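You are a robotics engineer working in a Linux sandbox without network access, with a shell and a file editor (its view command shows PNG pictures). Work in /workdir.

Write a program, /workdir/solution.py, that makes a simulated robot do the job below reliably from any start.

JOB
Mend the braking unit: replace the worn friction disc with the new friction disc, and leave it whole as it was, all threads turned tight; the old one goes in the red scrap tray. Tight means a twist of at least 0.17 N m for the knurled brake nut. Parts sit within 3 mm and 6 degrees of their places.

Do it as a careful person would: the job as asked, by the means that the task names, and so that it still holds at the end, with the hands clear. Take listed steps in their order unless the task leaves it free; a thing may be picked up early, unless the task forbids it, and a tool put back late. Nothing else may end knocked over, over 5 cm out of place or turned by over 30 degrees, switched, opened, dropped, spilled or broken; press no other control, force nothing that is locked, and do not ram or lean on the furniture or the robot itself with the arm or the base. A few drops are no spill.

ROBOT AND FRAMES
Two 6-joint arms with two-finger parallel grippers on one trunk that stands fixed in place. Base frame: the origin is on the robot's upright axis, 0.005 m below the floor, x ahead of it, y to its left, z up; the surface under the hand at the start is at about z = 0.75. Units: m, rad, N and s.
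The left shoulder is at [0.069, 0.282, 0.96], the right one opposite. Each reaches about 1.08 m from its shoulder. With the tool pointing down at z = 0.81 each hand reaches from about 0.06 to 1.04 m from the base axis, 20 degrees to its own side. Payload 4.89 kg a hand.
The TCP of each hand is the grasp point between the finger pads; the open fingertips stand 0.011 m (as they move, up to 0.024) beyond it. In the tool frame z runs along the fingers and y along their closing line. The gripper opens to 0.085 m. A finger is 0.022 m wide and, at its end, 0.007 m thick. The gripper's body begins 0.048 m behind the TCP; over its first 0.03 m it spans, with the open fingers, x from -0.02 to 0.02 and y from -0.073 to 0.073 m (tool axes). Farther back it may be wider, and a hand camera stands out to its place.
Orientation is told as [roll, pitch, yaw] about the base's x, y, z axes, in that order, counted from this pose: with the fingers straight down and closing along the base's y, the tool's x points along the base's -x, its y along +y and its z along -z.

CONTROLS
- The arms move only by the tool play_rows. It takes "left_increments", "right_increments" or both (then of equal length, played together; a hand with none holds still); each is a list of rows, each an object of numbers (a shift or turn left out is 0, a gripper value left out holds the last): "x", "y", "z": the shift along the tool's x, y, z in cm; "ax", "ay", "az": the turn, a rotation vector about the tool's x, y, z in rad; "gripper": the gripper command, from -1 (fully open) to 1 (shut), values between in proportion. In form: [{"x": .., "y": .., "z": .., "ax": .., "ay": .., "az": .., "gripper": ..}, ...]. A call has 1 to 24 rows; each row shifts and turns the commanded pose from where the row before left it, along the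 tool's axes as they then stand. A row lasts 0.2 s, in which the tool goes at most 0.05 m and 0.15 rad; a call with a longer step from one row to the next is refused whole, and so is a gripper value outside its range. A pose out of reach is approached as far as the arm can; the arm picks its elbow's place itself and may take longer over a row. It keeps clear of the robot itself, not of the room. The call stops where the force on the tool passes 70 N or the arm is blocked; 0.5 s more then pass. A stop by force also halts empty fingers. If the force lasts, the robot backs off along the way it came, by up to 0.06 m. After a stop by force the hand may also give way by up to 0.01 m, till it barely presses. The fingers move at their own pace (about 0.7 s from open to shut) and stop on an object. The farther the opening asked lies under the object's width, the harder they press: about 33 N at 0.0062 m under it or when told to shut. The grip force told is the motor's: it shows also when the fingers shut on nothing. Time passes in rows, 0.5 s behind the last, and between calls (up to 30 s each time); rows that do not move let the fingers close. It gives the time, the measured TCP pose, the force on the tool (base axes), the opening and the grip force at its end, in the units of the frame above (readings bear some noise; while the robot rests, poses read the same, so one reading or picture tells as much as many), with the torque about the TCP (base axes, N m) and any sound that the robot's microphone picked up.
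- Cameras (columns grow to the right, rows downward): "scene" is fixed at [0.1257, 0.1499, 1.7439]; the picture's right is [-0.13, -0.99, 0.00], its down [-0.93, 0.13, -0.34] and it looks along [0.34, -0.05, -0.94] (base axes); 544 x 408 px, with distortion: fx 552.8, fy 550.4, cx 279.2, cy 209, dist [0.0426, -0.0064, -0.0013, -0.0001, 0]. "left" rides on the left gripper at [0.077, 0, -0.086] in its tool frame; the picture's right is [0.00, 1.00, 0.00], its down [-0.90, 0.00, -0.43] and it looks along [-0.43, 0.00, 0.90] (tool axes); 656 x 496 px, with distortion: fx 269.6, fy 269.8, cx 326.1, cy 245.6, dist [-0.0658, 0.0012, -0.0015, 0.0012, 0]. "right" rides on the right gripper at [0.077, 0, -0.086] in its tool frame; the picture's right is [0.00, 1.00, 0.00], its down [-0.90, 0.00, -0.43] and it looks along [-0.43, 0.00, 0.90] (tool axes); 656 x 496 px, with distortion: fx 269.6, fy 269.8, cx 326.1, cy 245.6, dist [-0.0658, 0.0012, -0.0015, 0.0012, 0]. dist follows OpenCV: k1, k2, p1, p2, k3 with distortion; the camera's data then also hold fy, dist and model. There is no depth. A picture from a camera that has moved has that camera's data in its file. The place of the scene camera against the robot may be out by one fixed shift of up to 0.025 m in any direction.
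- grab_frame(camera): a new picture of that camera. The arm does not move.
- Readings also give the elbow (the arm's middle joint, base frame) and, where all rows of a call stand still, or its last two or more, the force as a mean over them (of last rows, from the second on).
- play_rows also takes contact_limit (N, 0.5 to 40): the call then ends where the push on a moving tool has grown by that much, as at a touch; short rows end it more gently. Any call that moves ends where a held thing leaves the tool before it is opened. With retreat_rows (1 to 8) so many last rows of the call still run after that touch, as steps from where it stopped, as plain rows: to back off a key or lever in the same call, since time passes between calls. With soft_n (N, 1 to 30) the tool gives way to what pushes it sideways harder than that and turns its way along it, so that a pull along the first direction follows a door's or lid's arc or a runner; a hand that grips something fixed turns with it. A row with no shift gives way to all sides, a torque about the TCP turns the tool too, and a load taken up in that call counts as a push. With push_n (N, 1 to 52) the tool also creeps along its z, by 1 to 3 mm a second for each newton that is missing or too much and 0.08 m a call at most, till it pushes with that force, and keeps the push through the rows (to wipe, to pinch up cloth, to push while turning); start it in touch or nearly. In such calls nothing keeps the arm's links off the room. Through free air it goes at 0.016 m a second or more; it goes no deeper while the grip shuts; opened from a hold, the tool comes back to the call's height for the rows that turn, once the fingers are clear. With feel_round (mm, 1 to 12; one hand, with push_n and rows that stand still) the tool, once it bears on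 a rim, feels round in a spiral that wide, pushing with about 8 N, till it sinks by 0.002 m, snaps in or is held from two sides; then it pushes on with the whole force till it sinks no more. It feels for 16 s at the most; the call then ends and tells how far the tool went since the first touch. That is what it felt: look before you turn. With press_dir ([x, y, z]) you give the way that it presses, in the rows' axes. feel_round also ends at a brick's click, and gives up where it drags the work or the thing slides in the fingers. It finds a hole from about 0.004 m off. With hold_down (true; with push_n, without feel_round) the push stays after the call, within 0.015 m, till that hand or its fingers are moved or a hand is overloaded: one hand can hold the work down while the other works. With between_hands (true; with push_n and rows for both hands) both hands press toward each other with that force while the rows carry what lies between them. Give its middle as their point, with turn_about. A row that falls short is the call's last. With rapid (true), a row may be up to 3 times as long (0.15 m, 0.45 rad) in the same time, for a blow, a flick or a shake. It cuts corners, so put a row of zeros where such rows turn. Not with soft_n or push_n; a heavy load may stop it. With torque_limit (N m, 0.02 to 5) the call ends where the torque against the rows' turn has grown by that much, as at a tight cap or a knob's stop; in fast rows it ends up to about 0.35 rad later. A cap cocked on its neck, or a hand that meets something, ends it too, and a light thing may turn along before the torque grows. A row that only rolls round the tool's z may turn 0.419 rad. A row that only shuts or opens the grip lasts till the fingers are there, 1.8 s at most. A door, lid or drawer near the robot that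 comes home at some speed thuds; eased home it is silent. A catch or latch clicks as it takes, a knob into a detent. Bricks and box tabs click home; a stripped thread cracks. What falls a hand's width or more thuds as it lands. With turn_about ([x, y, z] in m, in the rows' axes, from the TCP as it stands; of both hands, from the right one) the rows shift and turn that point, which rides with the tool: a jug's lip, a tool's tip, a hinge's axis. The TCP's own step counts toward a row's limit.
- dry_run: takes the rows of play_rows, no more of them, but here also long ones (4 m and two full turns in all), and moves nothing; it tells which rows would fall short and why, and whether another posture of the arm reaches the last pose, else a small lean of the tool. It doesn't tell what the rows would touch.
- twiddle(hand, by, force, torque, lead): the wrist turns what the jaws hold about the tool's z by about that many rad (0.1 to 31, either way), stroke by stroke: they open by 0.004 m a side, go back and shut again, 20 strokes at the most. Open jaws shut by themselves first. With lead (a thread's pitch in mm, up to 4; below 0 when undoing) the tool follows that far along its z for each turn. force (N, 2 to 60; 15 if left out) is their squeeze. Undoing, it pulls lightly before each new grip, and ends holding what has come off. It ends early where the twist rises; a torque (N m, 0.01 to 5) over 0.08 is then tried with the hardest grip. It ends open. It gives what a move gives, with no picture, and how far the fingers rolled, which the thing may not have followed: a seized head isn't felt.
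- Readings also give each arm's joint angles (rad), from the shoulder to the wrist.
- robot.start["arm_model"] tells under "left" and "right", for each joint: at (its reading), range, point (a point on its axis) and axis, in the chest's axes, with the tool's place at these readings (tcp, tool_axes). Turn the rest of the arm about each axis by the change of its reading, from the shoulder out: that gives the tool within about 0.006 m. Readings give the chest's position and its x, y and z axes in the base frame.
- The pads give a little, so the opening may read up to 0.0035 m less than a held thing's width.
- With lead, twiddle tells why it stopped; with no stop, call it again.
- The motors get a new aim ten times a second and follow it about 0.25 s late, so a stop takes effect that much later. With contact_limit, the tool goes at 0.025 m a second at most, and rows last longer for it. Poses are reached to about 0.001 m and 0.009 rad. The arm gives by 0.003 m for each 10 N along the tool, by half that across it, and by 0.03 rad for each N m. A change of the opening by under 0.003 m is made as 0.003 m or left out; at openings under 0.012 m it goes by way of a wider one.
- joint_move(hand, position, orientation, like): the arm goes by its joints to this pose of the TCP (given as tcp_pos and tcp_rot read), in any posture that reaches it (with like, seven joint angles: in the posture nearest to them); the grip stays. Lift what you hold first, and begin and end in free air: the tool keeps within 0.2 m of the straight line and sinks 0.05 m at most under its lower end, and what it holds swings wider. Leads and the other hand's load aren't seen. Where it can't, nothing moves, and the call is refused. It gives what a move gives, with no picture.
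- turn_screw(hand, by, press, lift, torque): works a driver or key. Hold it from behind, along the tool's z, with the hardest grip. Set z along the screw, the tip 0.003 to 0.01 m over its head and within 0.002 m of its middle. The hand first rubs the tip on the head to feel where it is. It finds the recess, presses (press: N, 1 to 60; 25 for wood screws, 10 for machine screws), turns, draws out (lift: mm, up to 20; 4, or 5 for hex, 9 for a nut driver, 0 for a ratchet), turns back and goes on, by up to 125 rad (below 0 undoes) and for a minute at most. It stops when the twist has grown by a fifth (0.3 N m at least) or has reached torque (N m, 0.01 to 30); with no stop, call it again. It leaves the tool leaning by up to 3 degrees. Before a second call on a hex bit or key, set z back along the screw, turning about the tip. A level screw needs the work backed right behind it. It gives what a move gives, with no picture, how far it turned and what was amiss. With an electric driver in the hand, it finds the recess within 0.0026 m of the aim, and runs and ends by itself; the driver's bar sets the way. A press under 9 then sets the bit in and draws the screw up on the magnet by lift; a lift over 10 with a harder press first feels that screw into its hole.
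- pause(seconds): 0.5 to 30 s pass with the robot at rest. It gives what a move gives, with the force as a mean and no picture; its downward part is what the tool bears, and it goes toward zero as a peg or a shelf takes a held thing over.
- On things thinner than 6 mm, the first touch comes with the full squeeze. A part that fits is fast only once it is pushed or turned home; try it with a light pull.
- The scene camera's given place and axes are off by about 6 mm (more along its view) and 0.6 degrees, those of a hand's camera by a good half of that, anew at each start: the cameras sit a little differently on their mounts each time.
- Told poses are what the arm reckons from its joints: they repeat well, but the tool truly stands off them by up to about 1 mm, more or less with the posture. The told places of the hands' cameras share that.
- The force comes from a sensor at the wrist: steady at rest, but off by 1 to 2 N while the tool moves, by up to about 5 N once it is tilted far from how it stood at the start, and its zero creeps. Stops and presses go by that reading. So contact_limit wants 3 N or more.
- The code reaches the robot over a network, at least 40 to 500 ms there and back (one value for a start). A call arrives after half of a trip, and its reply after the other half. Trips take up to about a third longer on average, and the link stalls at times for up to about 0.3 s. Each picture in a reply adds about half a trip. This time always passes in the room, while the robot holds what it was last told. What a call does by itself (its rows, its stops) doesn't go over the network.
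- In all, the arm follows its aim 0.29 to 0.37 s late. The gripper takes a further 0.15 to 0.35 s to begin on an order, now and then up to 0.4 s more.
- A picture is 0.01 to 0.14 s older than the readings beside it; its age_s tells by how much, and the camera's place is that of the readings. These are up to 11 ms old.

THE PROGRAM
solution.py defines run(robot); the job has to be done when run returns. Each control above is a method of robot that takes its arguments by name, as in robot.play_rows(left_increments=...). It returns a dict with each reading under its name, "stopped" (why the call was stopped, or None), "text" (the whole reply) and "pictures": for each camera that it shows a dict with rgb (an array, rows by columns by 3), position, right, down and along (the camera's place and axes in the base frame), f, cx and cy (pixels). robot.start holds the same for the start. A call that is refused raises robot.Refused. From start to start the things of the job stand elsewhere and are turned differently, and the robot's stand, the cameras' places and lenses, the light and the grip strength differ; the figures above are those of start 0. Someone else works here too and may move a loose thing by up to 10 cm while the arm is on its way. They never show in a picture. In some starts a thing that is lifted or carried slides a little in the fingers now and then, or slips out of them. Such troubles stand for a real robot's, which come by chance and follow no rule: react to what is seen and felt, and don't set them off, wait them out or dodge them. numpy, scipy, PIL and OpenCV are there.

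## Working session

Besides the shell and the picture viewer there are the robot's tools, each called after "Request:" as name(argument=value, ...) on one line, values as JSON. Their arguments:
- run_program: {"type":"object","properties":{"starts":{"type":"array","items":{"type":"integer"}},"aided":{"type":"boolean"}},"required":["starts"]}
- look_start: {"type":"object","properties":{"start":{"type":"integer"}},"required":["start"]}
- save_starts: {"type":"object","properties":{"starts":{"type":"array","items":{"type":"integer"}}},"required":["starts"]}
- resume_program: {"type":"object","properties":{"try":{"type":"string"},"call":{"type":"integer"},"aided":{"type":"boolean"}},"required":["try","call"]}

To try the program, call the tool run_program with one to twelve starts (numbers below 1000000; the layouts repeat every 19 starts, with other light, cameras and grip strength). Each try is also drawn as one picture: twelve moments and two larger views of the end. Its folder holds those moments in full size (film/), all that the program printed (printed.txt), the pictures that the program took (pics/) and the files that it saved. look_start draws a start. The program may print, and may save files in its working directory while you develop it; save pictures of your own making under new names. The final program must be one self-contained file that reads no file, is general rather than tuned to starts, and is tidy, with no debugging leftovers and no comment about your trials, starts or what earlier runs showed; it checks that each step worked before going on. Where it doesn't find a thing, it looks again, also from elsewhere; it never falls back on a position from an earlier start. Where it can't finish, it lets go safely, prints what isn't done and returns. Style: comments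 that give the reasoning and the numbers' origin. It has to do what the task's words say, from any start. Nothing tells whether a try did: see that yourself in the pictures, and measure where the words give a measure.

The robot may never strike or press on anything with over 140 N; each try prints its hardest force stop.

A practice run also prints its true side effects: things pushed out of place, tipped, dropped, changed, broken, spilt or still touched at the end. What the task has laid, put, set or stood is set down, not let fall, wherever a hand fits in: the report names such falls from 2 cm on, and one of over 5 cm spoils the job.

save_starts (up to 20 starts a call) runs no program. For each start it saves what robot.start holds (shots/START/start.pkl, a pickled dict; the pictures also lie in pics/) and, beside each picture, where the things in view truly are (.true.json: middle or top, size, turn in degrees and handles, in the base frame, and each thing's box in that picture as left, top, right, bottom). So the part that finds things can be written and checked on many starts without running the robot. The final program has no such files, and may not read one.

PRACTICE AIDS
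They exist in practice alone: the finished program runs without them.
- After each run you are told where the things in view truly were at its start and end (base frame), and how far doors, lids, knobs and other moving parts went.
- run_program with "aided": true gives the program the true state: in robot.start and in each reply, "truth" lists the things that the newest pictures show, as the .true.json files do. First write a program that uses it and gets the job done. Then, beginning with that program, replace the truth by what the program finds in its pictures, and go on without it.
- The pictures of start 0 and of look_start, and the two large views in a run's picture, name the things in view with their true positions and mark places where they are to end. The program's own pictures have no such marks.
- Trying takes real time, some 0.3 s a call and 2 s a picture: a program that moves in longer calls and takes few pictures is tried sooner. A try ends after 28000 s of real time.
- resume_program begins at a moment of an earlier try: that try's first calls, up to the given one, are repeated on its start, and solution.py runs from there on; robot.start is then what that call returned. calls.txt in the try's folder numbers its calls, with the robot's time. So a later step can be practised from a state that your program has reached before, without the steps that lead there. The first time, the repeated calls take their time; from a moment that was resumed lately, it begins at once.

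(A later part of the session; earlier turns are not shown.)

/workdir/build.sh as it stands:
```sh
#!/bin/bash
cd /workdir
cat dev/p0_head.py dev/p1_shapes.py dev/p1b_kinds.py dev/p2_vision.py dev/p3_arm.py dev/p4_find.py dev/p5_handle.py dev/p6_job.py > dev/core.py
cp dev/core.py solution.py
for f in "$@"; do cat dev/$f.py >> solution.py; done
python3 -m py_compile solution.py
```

Request:
run_program(starts=[188,207,226,191,181,177,178,179,180,183,189,190])

```text
start 188: the program ran to its end; ended at 1170 s after 507 calls; force stops 0; side effects: none; picture: runs/035_start188/film.png
truly, at the start (base frame, m): braking unit middle [0.374, 0.056, 0.793], turned -75.0 degrees; new friction disc middle [0.436, 0.394, 0.766], turned -175.0 degrees; red brake cover middle [0.374, 0.056, 0.838], turned -75.0 degrees; red scrap tray top [0.534, -0.205, 0.752], turned -93.0 degrees; brake leaflet middle [0.697, 0.158, 0.881], turned -96.0 degrees; red scrap tray middle [0.534, -0.205, 0.761], turned -93.0 degrees; spares board middle [0.488, 0.382, 0.752], turned -107.0 degrees
truly, at the end (base frame, m): braking unit middle [0.374, 0.056, 0.793], turned -75.0 degrees; red brake cover middle [0.374, 0.056, 0.838], turned -75.0 degrees; worn friction disc middle [0.535, -0.205, 0.763], turned -103.0 degrees; red scrap tray top [0.534, -0.205, 0.752], turned -93.0 degrees; brake leaflet middle [0.697, 0.158, 0.881], turned -96.0 degrees; red scrap tray middle [0.534, -0.205, 0.761], turned -93.0 degrees
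nut 1 is down and holds 0.23 N m
nut 2 is down and holds 0.21 N m
nut 3 is down and holds 0.22 N m
the cover is home, pressed with 20 N
Done: the new disc is in, the nuts are tight, the cover is on, the worn disc is in the tray.

start 207: the program ran to its end; ended at 1068 s after 502 calls; force stops 0; side effects: none; picture: runs/035_start207/film.png
truly, at the start (base frame, m): braking unit middle [0.374, 0.056, 0.786], turned -75.0 degrees; new friction disc middle [0.436, 0.394, 0.759], turned -175.0 degrees; red brake cover middle [0.374, 0.056, 0.83], turned -75.0 degrees; red scrap tray top [0.534, -0.205, 0.745], turned -93.0 degrees; brake leaflet middle [0.697, 0.158, 0.874], turned -96.0 degrees; spares board middle [0.488, 0.382, 0.745], turned -107.0 degrees; red scrap tray middle [0.534, -0.205, 0.754], turned -93.0 degrees
truly, at the end (base frame, m): braking unit middle [0.374, 0.056, 0.786], turned -75.0 degrees; red brake cover middle [0.374, 0.056, 0.83], turned -75.0 degrees; worn friction disc middle [0.534, -0.205, 0.755], turned -103.0 degrees; red scrap tray top [0.534, -0.205, 0.745], turned -93.0 degrees; brake leaflet middle [0.697, 0.158, 0.874], turned -96.0 degrees; red scrap tray middle [0.534, -0.205, 0.754], turned -93.0 degrees
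nut 1 is down and holds 0.22 N m
nut 2 is down and holds 0.21 N m
nut 3 is down and holds 0.21 N m
the cover is home, pressed with 20 N
Done: the new disc is in, the nuts are tight, the cover is on, the worn disc is in the tray.

start 226: the program ran to its end; ended at 1226 s after 498 calls; force stops 0; side effects: none; picture: runs/035_start226/film.png
truly, at the start (base frame, m): braking unit middle [0.374, 0.056, 0.791], turned -75.0 degrees; new friction disc middle [0.436, 0.394, 0.764], turned -175.0 degrees; red brake cover middle [0.374, 0.056, 0.836], turned -75.0 degrees; red scrap tray top [0.534, -0.205, 0.75], turned -93.0 degrees; brake leaflet middle [0.697, 0.158, 0.879], turned -96.0 degrees; red scrap tray middle [0.534, -0.205, 0.759], turned -93.0 degrees; spares board middle [0.488, 0.382, 0.75], turned -107.0 degrees
truly, at the end (base frame, m): braking unit middle [0.374, 0.056, 0.791], turned -75.0 degrees; red brake cover middle [0.374, 0.056, 0.836], turned -75.0 degrees; worn friction disc middle [0.535, -0.205, 0.761], turned -103.0 degrees; red scrap tray top [0.534, -0.205, 0.75], turned -93.0 degrees; brake leaflet middle [0.697, 0.158, 0.879], turned -96.0 degrees; red scrap tray middle [0.534, -0.205, 0.759], turned -93.0 degrees
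nut 1 is down and holds 0.22 N m
nut 2 is down and holds 0.23 N m
nut 3 is down and holds 0.24 N m
the cover is home, pressed with 27 N
Done: the new disc is in, the nuts are tight, the cover is on, the worn disc is in the tray.

start 191: the program ran to its end; ended at 1089 s after 488 calls; force stops 0; side effects: none; picture: runs/035_start191/film.png
truly, at the start (base frame, m): braking unit middle [0.401, 0.357, 0.799], turned -40.0 degrees; new friction disc middle [0.441, 0.567, 0.772], turned 0.0 degrees; red brake cover middle [0.401, 0.357, 0.843], turned -40.0 degrees; red scrap tray top [0.565, -0.04, 0.758], turned -60.0 degrees; spares board middle [0.467, 0.561, 0.758], turned -85.0 degrees; brake leaflet middle [0.7, 0.357, 0.886], turned -84.0 degrees; red scrap tray middle [0.565, -0.04, 0.766], turned -60.0 degrees
truly, at the end (base frame, m): braking unit middle [0.401, 0.357, 0.799], turned -40.0 degrees; red brake cover middle [0.401, 0.357, 0.843], turned -40.0 degrees; worn friction disc middle [0.566, -0.039, 0.768], turned -91.0 degrees; red scrap tray top [0.565, -0.04, 0.758], turned -60.0 degrees; brake leaflet middle [0.7, 0.357, 0.886], turned -84.0 degrees; spares board middle [0.467, 0.561, 0.758], turned -85.0 degrees
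nut 1 is down and holds 0.21 N m
nut 2 is down and holds 0.22 N m
nut 3 is down and holds 0.22 N m
the cover is home, pressed with 21 N
Done: the new disc is in, the nuts are tight, the cover is on, the worn disc is in the tray.

start 181: the program ran to its end; ended at 1124 s after 488 calls; force stops 0; side effects: none; picture: runs/035_start181/film.png
truly, at the start (base frame, m): braking unit middle [0.399, 0.305, 0.781], turned -102.0 degrees; new friction disc middle [0.512, 0.495, 0.754], turned -22.0 degrees; red brake cover middle [0.399, 0.305, 0.825], turned -102.0 degrees; red scrap tray top [0.568, -0.11, 0.74], turned -91.0 degrees; brake leaflet middle [0.754, 0.087, 0.868], turned -92.0 degrees; red scrap tray middle [0.568, -0.11, 0.748], turned -91.0 degrees; spares board middle [0.528, 0.47, 0.74], turned -103.0 degrees
truly, at the end (base frame, m): braking unit middle [0.399, 0.305, 0.781], turned -101.0 degrees; red brake cover middle [0.399, 0.305, 0.825], turned -101.0 degrees; worn friction disc middle [0.569, -0.109, 0.75], turned -156.0 degrees; red scrap tray top [0.568, -0.11, 0.74], turned -91.0 degrees; spares board middle [0.528, 0.47, 0.74], turned -103.0 degrees
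nut 1 is down and holds 0.21 N m
nut 2 is down and holds 0.23 N m
nut 3 is down and holds 0.23 N m
the cover is home, pressed with 28 N
Done: the new disc is in, the nuts are tight, the cover is on, the worn disc is in the tray.

start 177: the program ran to its end; ended at 1189 s after 491 calls; force stops 0; side effects: none; picture: runs/035_start177/film.png
truly, at the start (base frame, m): braking unit middle [0.735, 0.148, 0.791], turned -158.0 degrees; new friction disc middle [0.732, 0.4, 0.756], turned -155.0 degrees; red brake cover middle [0.735, 0.148, 0.835], turned -158.0 degrees; red scrap tray top [0.635, -0.174, 0.75], turned -120.0 degrees; spares board middle [0.836, 0.312, 0.75], turned -106.0 degrees; red scrap tray middle [0.635, -0.174, 0.759], turned -120.0 degrees; brake leaflet middle [0.867, -0.148, 0.879], turned -121.0 degrees
truly, at the end (base frame, m): braking unit middle [0.735, 0.148, 0.791], turned -158.0 degrees; red brake cover middle [0.735, 0.148, 0.835], turned -158.0 degrees; worn friction disc middle [0.635, -0.174, 0.76], turned 173.0 degrees; red scrap tray top [0.635, -0.174, 0.75], turned -120.0 degrees; spares board middle [0.836, 0.312, 0.75], turned -106.0 degrees; brake leaflet middle [0.867, -0.148, 0.879], turned -121.0 degrees
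nut 1 is down and holds 0.21 N m
nut 2 is down and holds 0.21 N m
nut 3 is down and holds 0.21 N m
the cover is home, pressed with 27 N
Done: the new disc is in, the nuts are tight, the cover is on, the worn disc is in the tray.

start 178: the program ran to its end; ended at 1605 s after 588 calls; force stops 0; side effects: none; picture: runs/035_start178/film.png
truly, at the start (base frame, m): braking unit middle [0.47, 0.11, 0.789], turned -124.0 degrees; new friction disc middle [0.53, 0.404, 0.761], turned 25.0 degrees; red brake cover middle [0.47, 0.11, 0.833], turned -124.0 degrees; red scrap tray top [0.532, -0.15, 0.748], turned -89.0 degrees; red scrap tray middle [0.532, -0.15, 0.757], turned -89.0 degrees; brake leaflet middle [0.723, 0.16, 0.877], turned -96.0 degrees; spares board middle [0.519, 0.462, 0.748], turned -76.0 degrees
truly, at the end (base frame, m): braking unit middle [0.47, 0.11, 0.789], turned -124.0 degrees; red brake cover middle [0.47, 0.11, 0.833], turned -125.0 degrees; worn friction disc middle [0.533, -0.15, 0.758], turned -160.0 degrees; red scrap tray top [0.532, -0.15, 0.748], turned -89.0 degrees; brake leaflet middle [0.723, 0.16, 0.877], turned -96.0 degrees; red scrap tray middle [0.532, -0.15, 0.757], turned -89.0 degrees
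take the cover off: the cover has slipped out of the fingers
take the cover off: the cover has slipped out of the fingers
fit the pressure plate: the pressure plate has slipped out of the fingers
nut 1 is down and holds 0.21 N m
nut 2 is down and holds 0.23 N m
nut 3 is down and holds 0.22 N m
the cover is home, pressed with 26 N
Done: the new disc is in, the nuts are tight, the cover is on, the worn disc is in the tray.

start 179: the program ran to its end; ended at 1238 s after 552 calls; force stops 0; side effects: none; picture: runs/035_start179/film.png
truly, at the start (base frame, m): braking unit middle [0.898, 0.172, 0.79], turned 165.0 degrees; new friction disc middle [1.108, 0.232, 0.763], turned -2.0 degrees; red brake cover middle [0.898, 0.172, 0.834], turned 165.0 degrees; red scrap tray top [0.737, -0.184, 0.749], turned -140.0 degrees; red scrap tray middle [0.737, -0.184, 0.757], turned -140.0 degrees
truly, at the end (base frame, m): braking unit middle [0.898, 0.172, 0.79], turned 165.0 degrees; red brake cover middle [0.898, 0.172, 0.834], turned 166.0 degrees; worn friction disc middle [0.737, -0.185, 0.759], turned 147.0 degrees; red scrap tray top [0.737, -0.184, 0.749], turned -140.0 degrees; spares board middle [1.121, 0.231, 0.749], turned -139.0 degrees; brake leaflet middle [1.054, -0.153, 0.878], turned -140.0 degrees
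nut 1 is down and holds 0.22 N m
nut 2 is down and holds 0.22 N m
nut 3 is down and holds 0.21 N m
the cover is home, pressed with 23 N
Done: the new disc is in, the nuts are tight, the cover is on, the worn disc is in the tray.

start 180: the program ran to its end; ended at 1392 s after 605 calls; force stops 0; side effects: none; picture: runs/035_start180/film.png
truly, at the start (base frame, m): braking unit middle [0.719, 0.079, 0.8], turned -129.0 degrees; new friction disc middle [0.75, 0.492, 0.773], turned 56.0 degrees; red brake cover middle [0.719, 0.079, 0.844], turned -129.0 degrees; red scrap tray top [0.908, -0.102, 0.759], turned -69.0 degrees; spares board middle [0.765, 0.459, 0.759], turned -112.0 degrees
truly, at the end (base frame, m): braking unit middle [0.719, 0.079, 0.8], turned -130.0 degrees; red brake cover middle [0.719, 0.079, 0.844], turned -129.0 degrees; worn friction disc middle [0.908, -0.103, 0.769], turned -114.0 degrees; red scrap tray top [0.908, -0.102, 0.759], turned -69.0 degrees; brake leaflet middle [1.009, 0.236, 0.887], turned -83.0 degrees; red scrap tray middle [0.908, -0.102, 0.767], turned -69.0 degrees
undo nut 2: nut 2 has slipped out of the fingers
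undo nut 2: nut 2 has been moved
nut 1 is down and holds 0.22 N m
nut 2 is down and holds 0.22 N m
nut 3 is down and holds 0.26 N m
the cover is home, pressed with 15 N
Done: the new disc is in, the nuts are tight, the cover is on, the worn disc is in the tray.

start 183: the program ran to its end; ended at 1092 s after 498 calls; force stops 0; side effects: none; picture: runs/035_start183/film.png
truly, at the start (base frame, m): braking unit middle [0.833, 0.14, 0.786], turned -47.0 degrees; new friction disc middle [0.932, 0.484, 0.759], turned 65.0 degrees; red brake cover middle [0.833, 0.14, 0.83], turned -47.0 degrees; red scrap tray top [0.929, -0.154, 0.745], turned -59.0 degrees; spares board middle [0.901, 0.466, 0.745], turned -128.0 degrees
truly, at the end (base frame, m): braking unit middle [0.833, 0.14, 0.786], turned -47.0 degrees; red brake cover middle [0.833, 0.14, 0.83], turned -48.0 degrees; worn friction disc middle [0.928, -0.153, 0.755], turned -38.0 degrees; red scrap tray top [0.929, -0.154, 0.745], turned -59.0 degrees; brake leaflet middle [1.096, 0.189, 0.874], turned -95.0 degrees; red scrap tray middle [0.929, -0.154, 0.754], turned -59.0 degrees
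nut 1 is down and holds 0.21 N m
nut 2 is down and holds 0.24 N m
nut 3 is down and holds 0.23 N m
the cover is home, pressed with 22 N
Done: the new disc is in, the nuts are tight, the cover is on, the worn disc is in the tray.

start 189: the program ran to its end; ended at 1158 s after 531 calls; force stops 0; side effects: none; picture: runs/035_start189/film.png
truly, at the start (base frame, m): braking unit middle [0.885, 0.162, 0.783], turned -120.0 degrees; new friction disc middle [1.066, 0.261, 0.756], turned 124.0 degrees; red brake cover middle [0.885, 0.162, 0.827], turned -120.0 degrees; red scrap tray top [0.615, -0.197, 0.742], turned -145.0 degrees; red scrap tray middle [0.615, -0.197, 0.75], turned -145.0 degrees
truly, at the end (base frame, m): braking unit middle [0.885, 0.162, 0.783], turned -120.0 degrees; red brake cover middle [0.885, 0.162, 0.827], turned -120.0 degrees; worn friction disc middle [0.615, -0.197, 0.752], turned -159.0 degrees; red scrap tray top [0.615, -0.197, 0.742], turned -145.0 degrees; spares board middle [1.069, 0.208, 0.742], turned -146.0 degrees; brake leaflet middle [0.942, -0.172, 0.871], turned -142.0 degrees
nut 1 is down and holds 0.21 N m
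nut 2 is down and holds 0.24 N m
nut 3 is down and holds 0.22 N m
the cover is home, pressed with 19 N
Done: the new disc is in, the nuts are tight, the cover is on, the worn disc is in the tray.

start 190: the program ran to its end; ended at 1302 s after 563 calls; force stops 0; side effects: none; picture: runs/035_start190/film.png
truly, at the start (base frame, m): braking unit middle [0.454, 0.14, 0.79], turned -55.0 degrees; new friction disc middle [0.424, 0.449, 0.763], turned 122.0 degrees; red brake cover middle [0.454, 0.14, 0.834], turned -55.0 degrees; red scrap tray top [0.586, -0.144, 0.749], turned -82.0 degrees; spares board middle [0.483, 0.454, 0.749], turned -78.0 degrees; red scrap tray middle [0.586, -0.144, 0.758], turned -82.0 degrees; brake leaflet middle [0.73, 0.137, 0.878], turned -82.0 degrees
truly, at the end (base frame, m): braking unit middle [0.454, 0.14, 0.79], turned -55.0 degrees; red brake cover middle [0.454, 0.14, 0.834], turned -55.0 degrees; worn friction disc middle [0.586, -0.144, 0.759], turned -67.0 degrees; red scrap tray top [0.586, -0.144, 0.749], turned -82.0 degrees; brake leaflet middle [0.73, 0.137, 0.878], turned -82.0 degrees; red scrap tray middle [0.586, -0.144, 0.758], turned -82.0 degrees; spares board middle [0.483, 0.454, 0.749], turned -78.0 degrees
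nut 1 is down and holds 0.21 N m
nut 2 is down and holds 0.25 N m
fit and tighten nut 3: nut 3 has been moved
nut 3 is down and holds 0.24 N m
the cover is home, pressed with 28 N
Done: the new disc is in, the nuts are tight, the cover is on, the worn disc is in the tray.
```

```bash
cd /workdir && rm -rf dev_bak35 && cp -r dev dev_bak35 && cp solution.py tmp/final35.py && cat > tmp/chk2.py <<'E'
import sys,glob,json,cv2,numpy as np
B=sys.argv[1]; tiles=[]
for r in sorted(glob.glob(f'/workdir/runs/{B}_start*')):
    fs=sorted(glob.glob(r+'/film/*.png')); ims=[cv2.imread(f) for f in (fs[0],fs[-1])]
    ps=sorted(glob.glob(r+'/pics/*_left.png')); ns=[int(p.split('/')[-1].split('_')[0]) for p in ps]
    k=[i for i in range(1,len(ns)) if ns[i]-ns[i-1]>22]
    ims.append(cv2.imread(ps[k[-1]])[110:350,168:488])
    t=np.hstack([cv2.resize(i,(272,204),interpolation=cv2.INTER_AREA) for i in ims]); cv2.putText(t,r.split('start')[-1],(2,16),0,0.6,(0,255,255),2); tiles.append(t)
cv2.imwrite('/workdir/tmp/m.png',np.vstack([np.hstack(tiles[i:i+2]) for i in range(0,len(tiles),2)]))
E
python3 tmp/chk2.py 035
```

```text
(no output)
```

View /workdir/tmp/m.png

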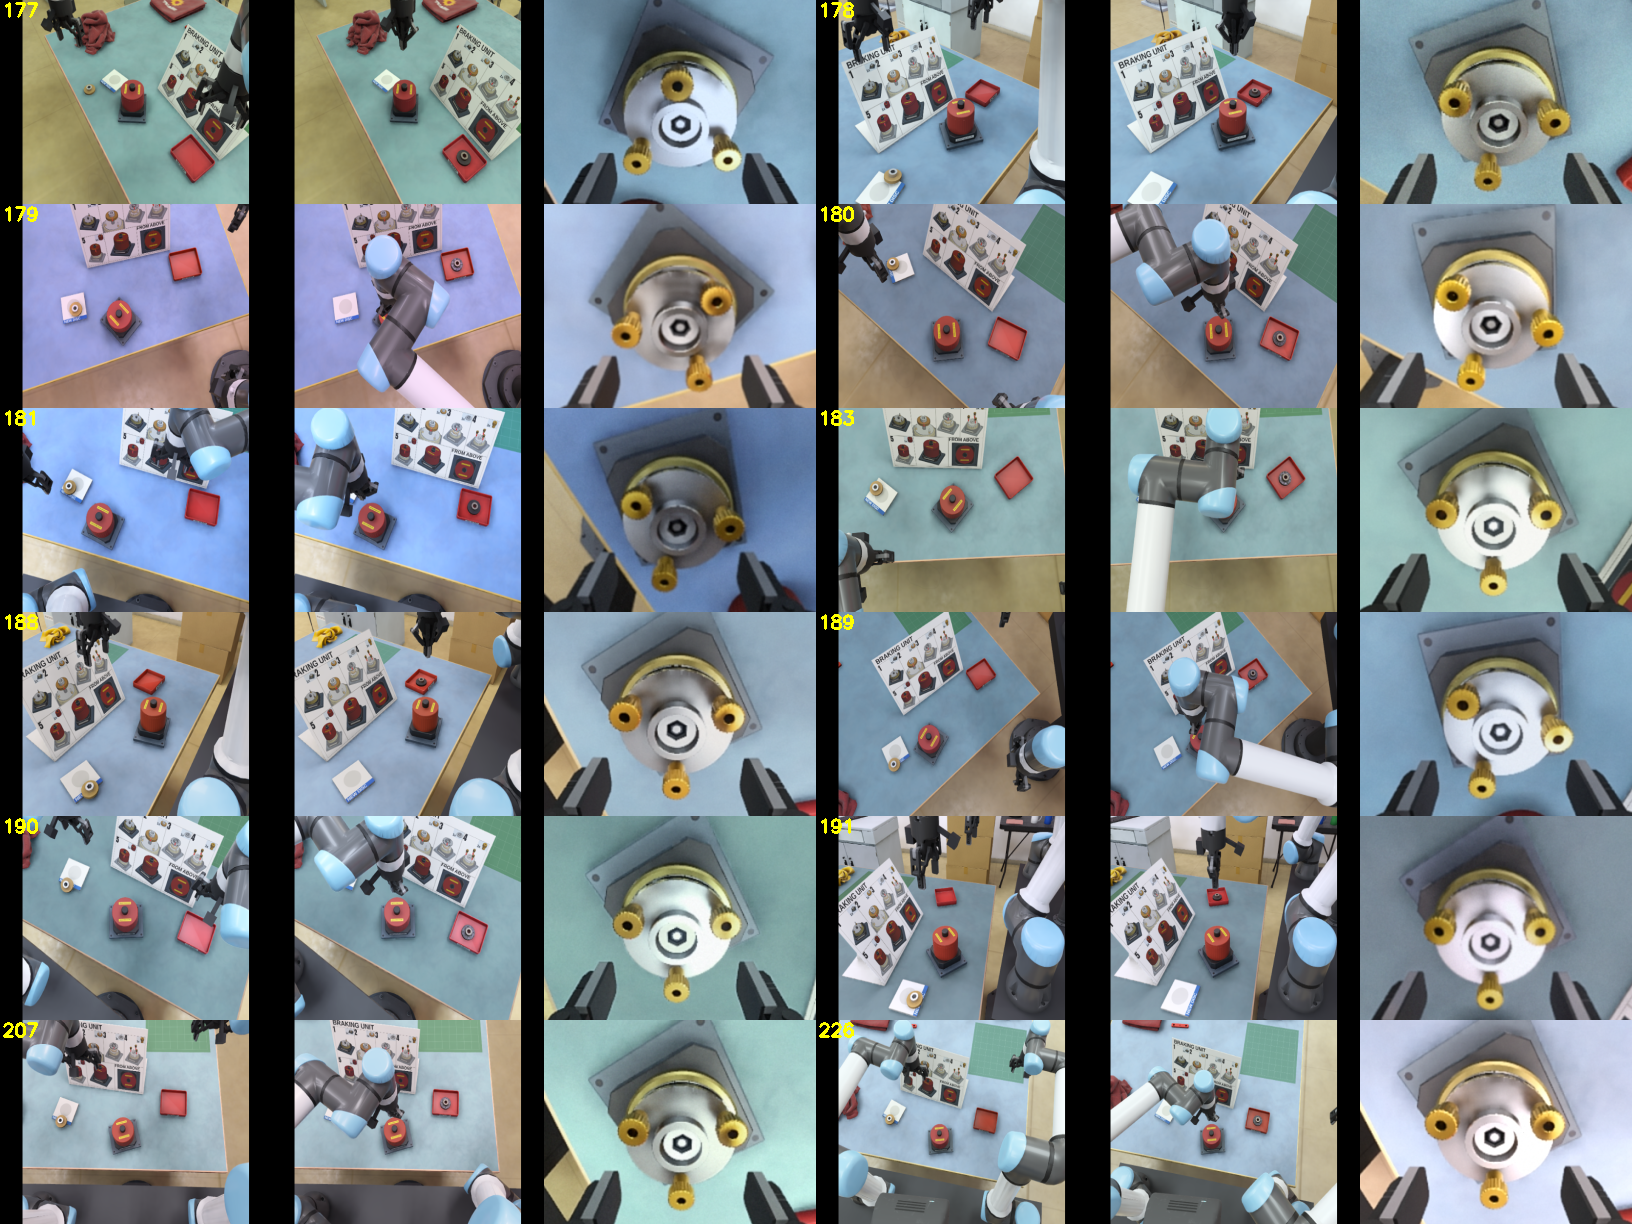

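```bash
cd /workdir && md5sum solution.py tmp/final35.py && wc -l solution.py && python3 -m py_compile solution.py && echo ok && cat tmp/chk2.py | head -80
```

```text
9fa93e6c065a6032557d92dac60cb228  solution.py
9fa93e6c065a6032557d92dac60cb228  tmp/final35.py
1851 solution.py
ok
import sys,glob,json,cv2,numpy as np
B=sys.argv[1]; tiles=[]
for r in sorted(glob.glob(f'/workdir/runs/{B}_start*')):
    fs=sorted(glob.glob(r+'/film/*.png')); ims=[cv2.imread(f) for f in (fs[0],fs[-1])]
    ps=sorted(glob.glob(r+'/pics/*_left.png')); ns=[int(p.split('/')[-1].split('_')[0]) for p in ps]
    k=[i for i in range(1,len(ns)) if ns[i]-ns[i-1]>22]
    ims.append(cv2.imread(ps[k[-1]])[110:350,168:488])
    t=np.hstack([cv2.resize(i,(272,204),interpolation=cv2.INTER_AREA) for i in ims]); cv2.putText(t,r.split('start')[-1],(2,16),0,0.6,(0,255,255),2); tiles.append(t)
cv2.imwrite('/workdir/tmp/m.png',np.vstack([np.hstack(tiles[i:i+2]) for i in range(0,len(tiles),2)]))
```

Request:
run_program(starts=[3002,3003,3004,3005,3006,3007,3013,3015,3016,3017,3018,3020])

```text
start 3002: the program ran to its end; ended at 1112 s after 489 calls; force stops 0; side effects: none; picture: runs/036_start3002/film.png
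truly, at the start (base frame, m): braking unit middle [0.454, 0.14, 0.797], turned -55.0 degrees; new friction disc middle [0.424, 0.449, 0.769], turned 122.0 degrees; red brake cover middle [0.454, 0.14, 0.841], turned -55.0 degrees; red scrap tray top [0.586, -0.144, 0.756], turned -82.0 degrees; red scrap tray middle [0.586, -0.144, 0.764], turned -82.0 degrees; brake leaflet middle [0.73, 0.137, 0.884], turned -82.0 degrees; spares board middle [0.483, 0.454, 0.756], turned -78.0 degrees
truly, at the end (base frame, m): braking unit middle [0.454, 0.14, 0.797], turned -55.0 degrees; red brake cover middle [0.454, 0.14, 0.841], turned -55.0 degrees; worn friction disc middle [0.587, -0.145, 0.766], turned -67.0 degrees; red scrap tray top [0.586, -0.144, 0.756], turned -82.0 degrees; brake leaflet middle [0.73, 0.137, 0.884], turned -82.0 degrees; red scrap tray middle [0.586, -0.144, 0.764], turned -82.0 degrees; spares board middle [0.483, 0.454, 0.756], turned -78.0 degrees
nut 1 is down and holds 0.21 N m
nut 2 is down and holds 0.21 N m
nut 3 is down and holds 0.22 N m
the cover is home, pressed with 27 N
Done: the new disc is in, the nuts are tight, the cover is on, the worn disc is in the tray.

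start 3003: the program ran to its end; ended at 1194 s after 543 calls; force stops 0; side effects: none; picture: runs/036_start3003/film.png
truly, at the start (base frame, m): braking unit middle [0.401, 0.357, 0.796], turned -40.0 degrees; new friction disc middle [0.441, 0.567, 0.769], turned 0.0 degrees; red brake cover middle [0.401, 0.357, 0.84], turned -40.0 degrees; red scrap tray top [0.565, -0.04, 0.755], turned -60.0 degrees; red scrap tray middle [0.565, -0.04, 0.764], turned -60.0 degrees; spares board middle [0.467, 0.561, 0.755], turned -85.0 degrees; brake leaflet middle [0.7, 0.357, 0.884], turned -84.0 degrees
truly, at the end (base frame, m): braking unit middle [0.402, 0.357, 0.796], turned -40.0 degrees; red brake cover middle [0.402, 0.357, 0.84], turned -40.0 degrees; worn friction disc middle [0.566, -0.039, 0.765], turned -91.0 degrees; red scrap tray top [0.565, -0.04, 0.755], turned -60.0 degrees; brake leaflet middle [0.7, 0.357, 0.884], turned -84.0 degrees; spares board middle [0.467, 0.561, 0.755], turned -85.0 degrees
undo nut 3: nut 3 has slipped out of the fingers
nut 1 is down and holds 0.23 N m
nut 2 is down and holds 0.24 N m
nut 3 is down and holds 0.25 N m
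the cover is home, pressed with 21 N
Done: the new disc is in, the nuts are tight, the cover is on, the worn disc is in the tray.

start 3004: the program ran to its end; ended at 1101 s after 495 calls; force stops 0; side effects: none; picture: runs/036_start3004/film.png
truly, at the start (base frame, m): braking unit middle [0.666, 0.091, 0.788], turned -99.0 degrees; new friction disc middle [0.863, 0.327, 0.761], turned 60.0 degrees; red brake cover middle [0.666, 0.091, 0.832], turned -99.0 degrees; red scrap tray top [0.602, -0.14, 0.747], turned -113.0 degrees; red scrap tray middle [0.602, -0.14, 0.755], turned -113.0 degrees
truly, at the end (base frame, m): braking unit middle [0.666, 0.091, 0.788], turned -99.0 degrees; red brake cover middle [0.666, 0.091, 0.832], turned -100.0 degrees; worn friction disc middle [0.603, -0.14, 0.757], turned -125.0 degrees; red scrap tray top [0.603, -0.14, 0.747], turned -113.0 degrees; brake leaflet middle [0.93, 0.002, 0.876], turned -127.0 degrees; red scrap tray middle [0.603, -0.14, 0.755], turned -113.0 degrees
nut 1 is down and holds 0.23 N m
nut 2 is down and holds 0.22 N m
nut 3 is down and holds 0.22 N m
the cover is home, pressed with 23 N
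Done: the new disc is in, the nuts are tight, the cover is on, the worn disc is in the tray.

start 3005: the program ran to its end; ended at 1711 s after 582 calls; force stops 0; side effects: none; picture: runs/036_start3005/film.png
truly, at the start (base frame, m): braking unit middle [0.732, 0.141, 0.793], turned -111.0 degrees; new friction disc middle [0.829, 0.314, 0.765], turned -147.0 degrees; red brake cover middle [0.732, 0.141, 0.837], turned -111.0 degrees; red scrap tray top [0.617, -0.187, 0.752], turned -124.0 degrees; red scrap tray middle [0.617, -0.187, 0.76], turned -124.0 degrees
truly, at the end (base frame, m): braking unit middle [0.732, 0.141, 0.793], turned -111.0 degrees; new friction disc middle [0.829, 0.314, 0.765], turned -147.0 degrees; pressure plate middle [0.863, 0.513, 0.791], turned 122.0 degrees; knurled brake nut middle [0.691, -0.021, 0.761], turned 163.0 degrees; knurled brake nut middle [0.779, 0.391, 0.758], turned 128.0 degrees; knurled brake nut middle [0.646, 0.335, 0.761], turned -81.0 degrees; red brake cover middle [0.554, 0.012, 0.794], turned -133.0 degrees; worn friction disc middle [0.732, 0.141, 0.824], turned -111.0 degrees; red scrap tray top [0.617, -0.187, 0.752], turned -124.0 degrees; spares board middle [0.889, 0.296, 0.752], turned -121.0 degrees; red t-shirt middle [1.106, 0.64, 0.79], its own corners (two of the hem, then the upper outer ends) [[0.991, 0.707, 0.75], [1.121, 0.649, 0.749], [0.971, 0.604, 0.752], [1.067, 0.729, 0.749]], the middle of its top edge [1.202, 0.545, 0.756], 13% lying open
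take the pressure plate off: the pressure plate has slipped out of the fingers
take the pressure plate off: the jaws missed the pressure plate
take the pressure plate off: the jaws missed the pressure plate
take the pressure plate off: the jaws missed the pressure plate
take the pressure plate off: the jaws missed the pressure plate
take the pressure plate off: the jaws missed the pressure plate
take the pressure plate off: the jaws missed the pressure plate
take the pressure plate off: the jaws missed the pressure plate
take the pressure plate off: the jaws missed the pressure plate
take the pressure plate off: the jaws missed the pressure plate
take the pressure plate off: the jaws missed the pressure plate
take the pressure plate off: the jaws missed the pressure plate
Not done: take the pressure plate off; put the worn disc in the scrap tray; fit the new disc; fit the pressure plate; fit and tighten nut 1; fit and tighten nut 2; fit and tighten nut 3; fit the cover; press the cover home; take the hand away

start 3006: the program ran to its end; ended at 1151 s after 505 calls; force stops 0; side effects: none; picture: runs/036_start3006/film.png
truly, at the start (base frame, m): braking unit middle [0.441, 0.107, 0.79], turned -166.0 degrees; new friction disc middle [0.568, 0.371, 0.761], turned 80.0 degrees; red brake cover middle [0.441, 0.107, 0.834], turned -166.0 degrees; red scrap tray top [0.541, -0.203, 0.749], turned -91.0 degrees; red scrap tray middle [0.541, -0.203, 0.757], turned -91.0 degrees; spares board middle [0.503, 0.336, 0.749], turned -91.0 degrees; brake leaflet middle [0.712, 0.014, 0.877], turned -88.0 degrees
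truly, at the end (base frame, m): braking unit middle [0.44, 0.107, 0.79], turned -166.0 degrees; red brake cover middle [0.44, 0.107, 0.834], turned -166.0 degrees; worn friction disc middle [0.542, -0.204, 0.759], turned -164.0 degrees; red scrap tray top [0.541, -0.203, 0.749], turned -91.0 degrees; brake leaflet middle [0.712, 0.014, 0.877], turned -88.0 degrees; spares board middle [0.503, 0.336, 0.749], turned -91.0 degrees
put the worn disc in the scrap tray: the worn disc has slipped out of the fingers
nut 1 is down and holds 0.25 N m
nut 2 is down and holds 0.23 N m
nut 3 is down and holds 0.23 N m
the cover is home, pressed with 20 N
Done: the new disc is in, the nuts are tight, the cover is on, the worn disc is in the tray.

start 3007: the program ran to its end; ended at 1143 s after 489 calls; force stops 0; side effects: none; picture: runs/036_start3007/film.png
truly, at the start (base frame, m): braking unit middle [0.47, 0.04, 0.783], turned -88.0 degrees; new friction disc middle [0.582, 0.281, 0.756], turned 131.0 degrees; red brake cover middle [0.47, 0.04, 0.828], turned -88.0 degrees; red scrap tray top [0.537, -0.295, 0.742], turned -99.0 degrees; spares board middle [0.603, 0.317, 0.742], turned -119.0 degrees; red scrap tray middle [0.537, -0.295, 0.751], turned -99.0 degrees; brake leaflet middle [0.745, -0.118, 0.871], turned -100.0 degrees
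truly, at the end (base frame, m): braking unit middle [0.47, 0.04, 0.783], turned -88.0 degrees; red brake cover middle [0.47, 0.04, 0.828], turned -87.0 degrees; worn friction disc middle [0.538, -0.295, 0.753], turned -107.0 degrees; red scrap tray top [0.537, -0.295, 0.742], turned -99.0 degrees; brake leaflet middle [0.745, -0.118, 0.871], turned -100.0 degrees; spares board middle [0.603, 0.318, 0.742], turned -119.0 degrees
nut 1 is down and holds 0.21 N m
nut 2 is down and holds 0.22 N m
nut 3 is down and holds 0.21 N m
the cover is home, pressed with 18 N
Done: the new disc is in, the nuts are tight, the cover is on, the worn disc is in the tray.

start 3013: the program ran to its end; ended at 1321 s after 581 calls; force stops 0; side effects: none; picture: runs/036_start3013/film.png
truly, at the start (base frame, m): braking unit middle [0.673, 0.13, 0.791], turned -139.0 degrees; new friction disc middle [0.788, 0.408, 0.764], turned -119.0 degrees; red brake cover middle [0.673, 0.13, 0.836], turned -139.0 degrees; red scrap tray top [0.794, -0.17, 0.75], turned -74.0 degrees; red scrap tray middle [0.794, -0.17, 0.759], turned -74.0 degrees
truly, at the end (base frame, m): braking unit middle [0.673, 0.13, 0.791], turned -139.0 degrees; red brake cover middle [0.673, 0.13, 0.836], turned -139.0 degrees; worn friction disc middle [0.794, -0.17, 0.761], turned -121.0 degrees; red scrap tray top [0.794, -0.17, 0.75], turned -74.0 degrees; brake leaflet middle [1.021, 0.18, 0.879], turned -97.0 degrees
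fit and tighten nut 1: nut 1 has been moved
nut 1 is down and holds 0.21 N m
nut 2 is down and holds 0.25 N m
nut 3 is down and holds 0.27 N m
the cover is home, pressed with 22 N
Done: the new disc is in, the nuts are tight, the cover is on, the worn disc is in the tray.

start 3015: the program ran to its end; ended at 1266 s after 504 calls; force stops 0; side effects: none; picture: runs/036_start3015/film.png
truly, at the start (base frame, m): braking unit middle [0.671, 0.086, 0.798], turned -136.0 degrees; new friction disc middle [0.97, 0.362, 0.771], turned -77.0 degrees; red brake cover middle [0.671, 0.086, 0.842], turned -136.0 degrees; red scrap tray top [0.631, -0.134, 0.757], turned -135.0 degrees; red scrap tray middle [0.631, -0.134, 0.765], turned -135.0 degrees
truly, at the end (base frame, m): braking unit middle [0.671, 0.086, 0.798], turned -136.0 degrees; red brake cover middle [0.671, 0.086, 0.842], turned -136.0 degrees; worn friction disc middle [0.631, -0.134, 0.767], turned -154.0 degrees; red scrap tray top [0.631, -0.134, 0.757], turned -135.0 degrees; brake leaflet middle [0.945, 0.041, 0.885], turned -129.0 degrees; red scrap tray middle [0.631, -0.134, 0.765], turned -135.0 degrees
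put the worn disc in the scrap tray: the worn disc has slipped out of the fingers
nut 1 is down and holds 0.24 N m
nut 2 is down and holds 0.25 N m
nut 3 is down and holds 0.23 N m
the cover is home, pressed with 22 N
Done: the new disc is in, the nuts are tight, the cover is on, the worn disc is in the tray.

start 3016: the program ran to its end; ended at 1070 s after 489 calls; force stops 0; side effects: none; picture: runs/036_start3016/film.png
truly, at the start (base frame, m): braking unit middle [0.633, 0.184, 0.782], turned -135.0 degrees; new friction disc middle [0.628, 0.355, 0.755], turned 126.0 degrees; red brake cover middle [0.633, 0.184, 0.826], turned -135.0 degrees; red scrap tray top [0.719, -0.223, 0.741], turned -108.0 degrees; spares board middle [0.624, 0.391, 0.741], turned -75.0 degrees; red scrap tray middle [0.719, -0.223, 0.75], turned -108.0 degrees
truly, at the end (base frame, m): braking unit middle [0.632, 0.184, 0.782], turned -135.0 degrees; red brake cover middle [0.632, 0.184, 0.826], turned -135.0 degrees; worn friction disc middle [0.719, -0.224, 0.751], turned 174.0 degrees; red scrap tray top [0.719, -0.223, 0.741], turned -108.0 degrees; brake leaflet middle [0.885, 0.108, 0.87], turned -86.0 degrees; spares board middle [0.624, 0.391, 0.741], turned -75.0 degrees
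nut 1 is down and holds 0.23 N m
nut 2 is down and holds 0.21 N m
nut 3 is down and holds 0.21 N m
the cover is home, pressed with 23 N
Done: the new disc is in, the nuts are tight, the cover is on, the worn disc is in the tray.

start 3017: the program ran to its end; ended at 1055 s after 498 calls; force stops 0; side effects: none; picture: runs/036_start3017/film.png
truly, at the start (base frame, m): braking unit middle [0.643, 0.119, 0.781], turned -126.0 degrees; new friction disc middle [0.845, 0.34, 0.753], turned 127.0 degrees; red brake cover middle [0.643, 0.119, 0.825], turned -126.0 degrees; red scrap tray top [0.674, -0.156, 0.74], turned -109.0 degrees; red scrap tray middle [0.674, -0.156, 0.749], turned -109.0 degrees
truly, at the end (base frame, m): braking unit middle [0.643, 0.119, 0.781], turned -126.0 degrees; red brake cover middle [0.643, 0.119, 0.825], turned -126.0 degrees; worn friction disc middle [0.674, -0.156, 0.75], turned -154.0 degrees; red scrap tray top [0.674, -0.156, 0.74], turned -109.0 degrees; brake leaflet middle [0.966, 0.054, 0.869], turned -125.0 degrees; red scrap tray middle [0.674, -0.156, 0.749], turned -109.0 degrees
nut 1 is down and holds 0.21 N m
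nut 2 is down and holds 0.21 N m
nut 3 is down and holds 0.21 N m
the cover is home, pressed with 30 N
Done: the new disc is in, the nuts are tight, the cover is on, the worn disc is in the tray.

start 3018: the program ran to its end; ended at 1139 s after 485 calls; force stops 0; side effects: none; picture: runs/036_start3018/film.png
truly, at the start (base frame, m): braking unit middle [0.493, 0.166, 0.793], turned -99.0 degrees; new friction disc middle [0.751, 0.409, 0.764], turned -92.0 degrees; red brake cover middle [0.493, 0.166, 0.837], turned -99.0 degrees; red scrap tray top [0.59, -0.19, 0.752], turned -106.0 degrees; red scrap tray middle [0.59, -0.19, 0.76], turned -106.0 degrees; spares board middle [0.687, 0.413, 0.752], turned -101.0 degrees; brake leaflet middle [0.842, 0.117, 0.881], turned -96.0 degrees
truly, at the end (base frame, m): braking unit middle [0.493, 0.166, 0.793], turned -99.0 degrees; red brake cover middle [0.493, 0.166, 0.837], turned -99.0 degrees; worn friction disc middle [0.59, -0.189, 0.762], turned -129.0 degrees; red scrap tray top [0.59, -0.19, 0.752], turned -106.0 degrees; brake leaflet middle [0.842, 0.117, 0.881], turned -96.0 degrees; spares board middle [0.687, 0.413, 0.752], turned -101.0 degrees
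nut 1 is down and holds 0.27 N m
nut 2 is down and holds 0.26 N m
nut 3 is down and holds 0.23 N m
the cover is home, pressed with 20 N
Done: the new disc is in, the nuts are tight, the cover is on, the worn disc is in the tray.

start 3020: the program ran to its end; ended at 1285 s after 528 calls; force stops 0; side effects: none; picture: runs/036_start3020/film.png
truly, at the start (base frame, m): braking unit middle [0.885, 0.162, 0.783], turned -120.0 degrees; new friction disc middle [1.066, 0.261, 0.756], turned 124.0 degrees; red brake cover middle [0.885, 0.162, 0.828], turned -120.0 degrees; red scrap tray top [0.615, -0.197, 0.742], turned -145.0 degrees; red scrap tray middle [0.615, -0.197, 0.751], turned -145.0 degrees
truly, at the end (base frame, m): braking unit middle [0.885, 0.162, 0.783], turned -120.0 degrees; red brake cover middle [0.885, 0.162, 0.828], turned -120.0 degrees; worn friction disc middle [0.615, -0.197, 0.753], turned -159.0 degrees; red scrap tray top [0.615, -0.197, 0.742], turned -145.0 degrees; spares board middle [1.069, 0.208, 0.742], turned -146.0 degrees; brake leaflet middle [0.942, -0.172, 0.871], turned -142.0 degrees
nut 1 is down and holds 0.22 N m
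nut 2 is down and holds 0.22 N m
nut 3 is down and holds 0.23 N m
the cover is home, pressed with 23 N
Done: the new disc is in, the nuts are tight, the cover is on, the worn disc is in the tray.
```

View /workdir/runs/036_start3005/film.png

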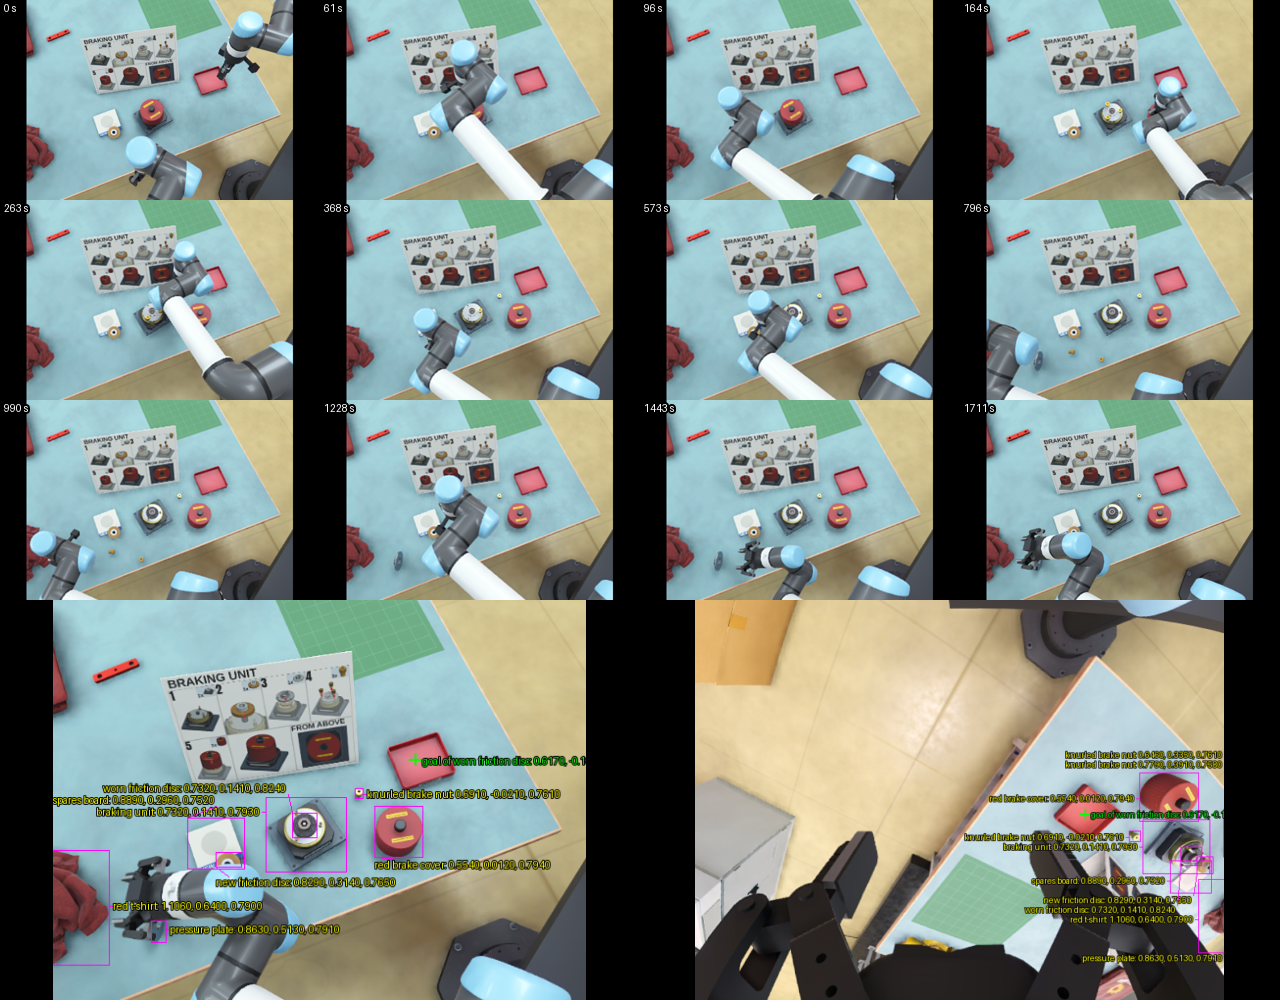

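```bash
cd /workdir && ls dev && wc -l dev/* && cat build.sh && ls runs/036_start3005 && ls runs/036_start3005/pics | grep png | tr '\n' ' ' && sed -n 150,230p runs/036_start3005/calls.txt | cut -c1-200
```

```text
core.py
cov.py
debug.py
drops.py
e1.py
e2.py
e3.py
e4.py
e5.py
e6.py
e7.py
lib0.py
nocov.py
nutty.py
old
p0_head.py
p1_shapes.py
p1b_kinds.py
p2_vision.py
p3_arm.py
p4_find.py
p5_handle.py
p6_job.py
probe.py
res169.py
x1.py
x2.py
   1851 dev/core.py
      4 dev/cov.py
     59 dev/debug.py
     41 dev/drops.py
     31 dev/e1.py
     25 dev/e2.py
     33 dev/e3.py
     61 dev/e4.py
     41 dev/e5.py
     44 dev/e6.py
     30 dev/e7.py
     51 dev/lib0.py
      2 dev/nocov.py
      2 dev/nutty.py
      0 dev/old
     75 dev/p0_head.py
    112 dev/p1_shapes.py
    147 dev/p1b_kinds.py
    313 dev/p2_vision.py
    203 dev/p3_arm.py
    372 dev/p4_find.py
    311 dev/p5_handle.py
    318 dev/p6_job.py
     25 dev/probe.py
     12 dev/res169.py
     31 dev/x1.py
     19 dev/x2.py
   4213 totalwc: dev/old: Is a directory
```

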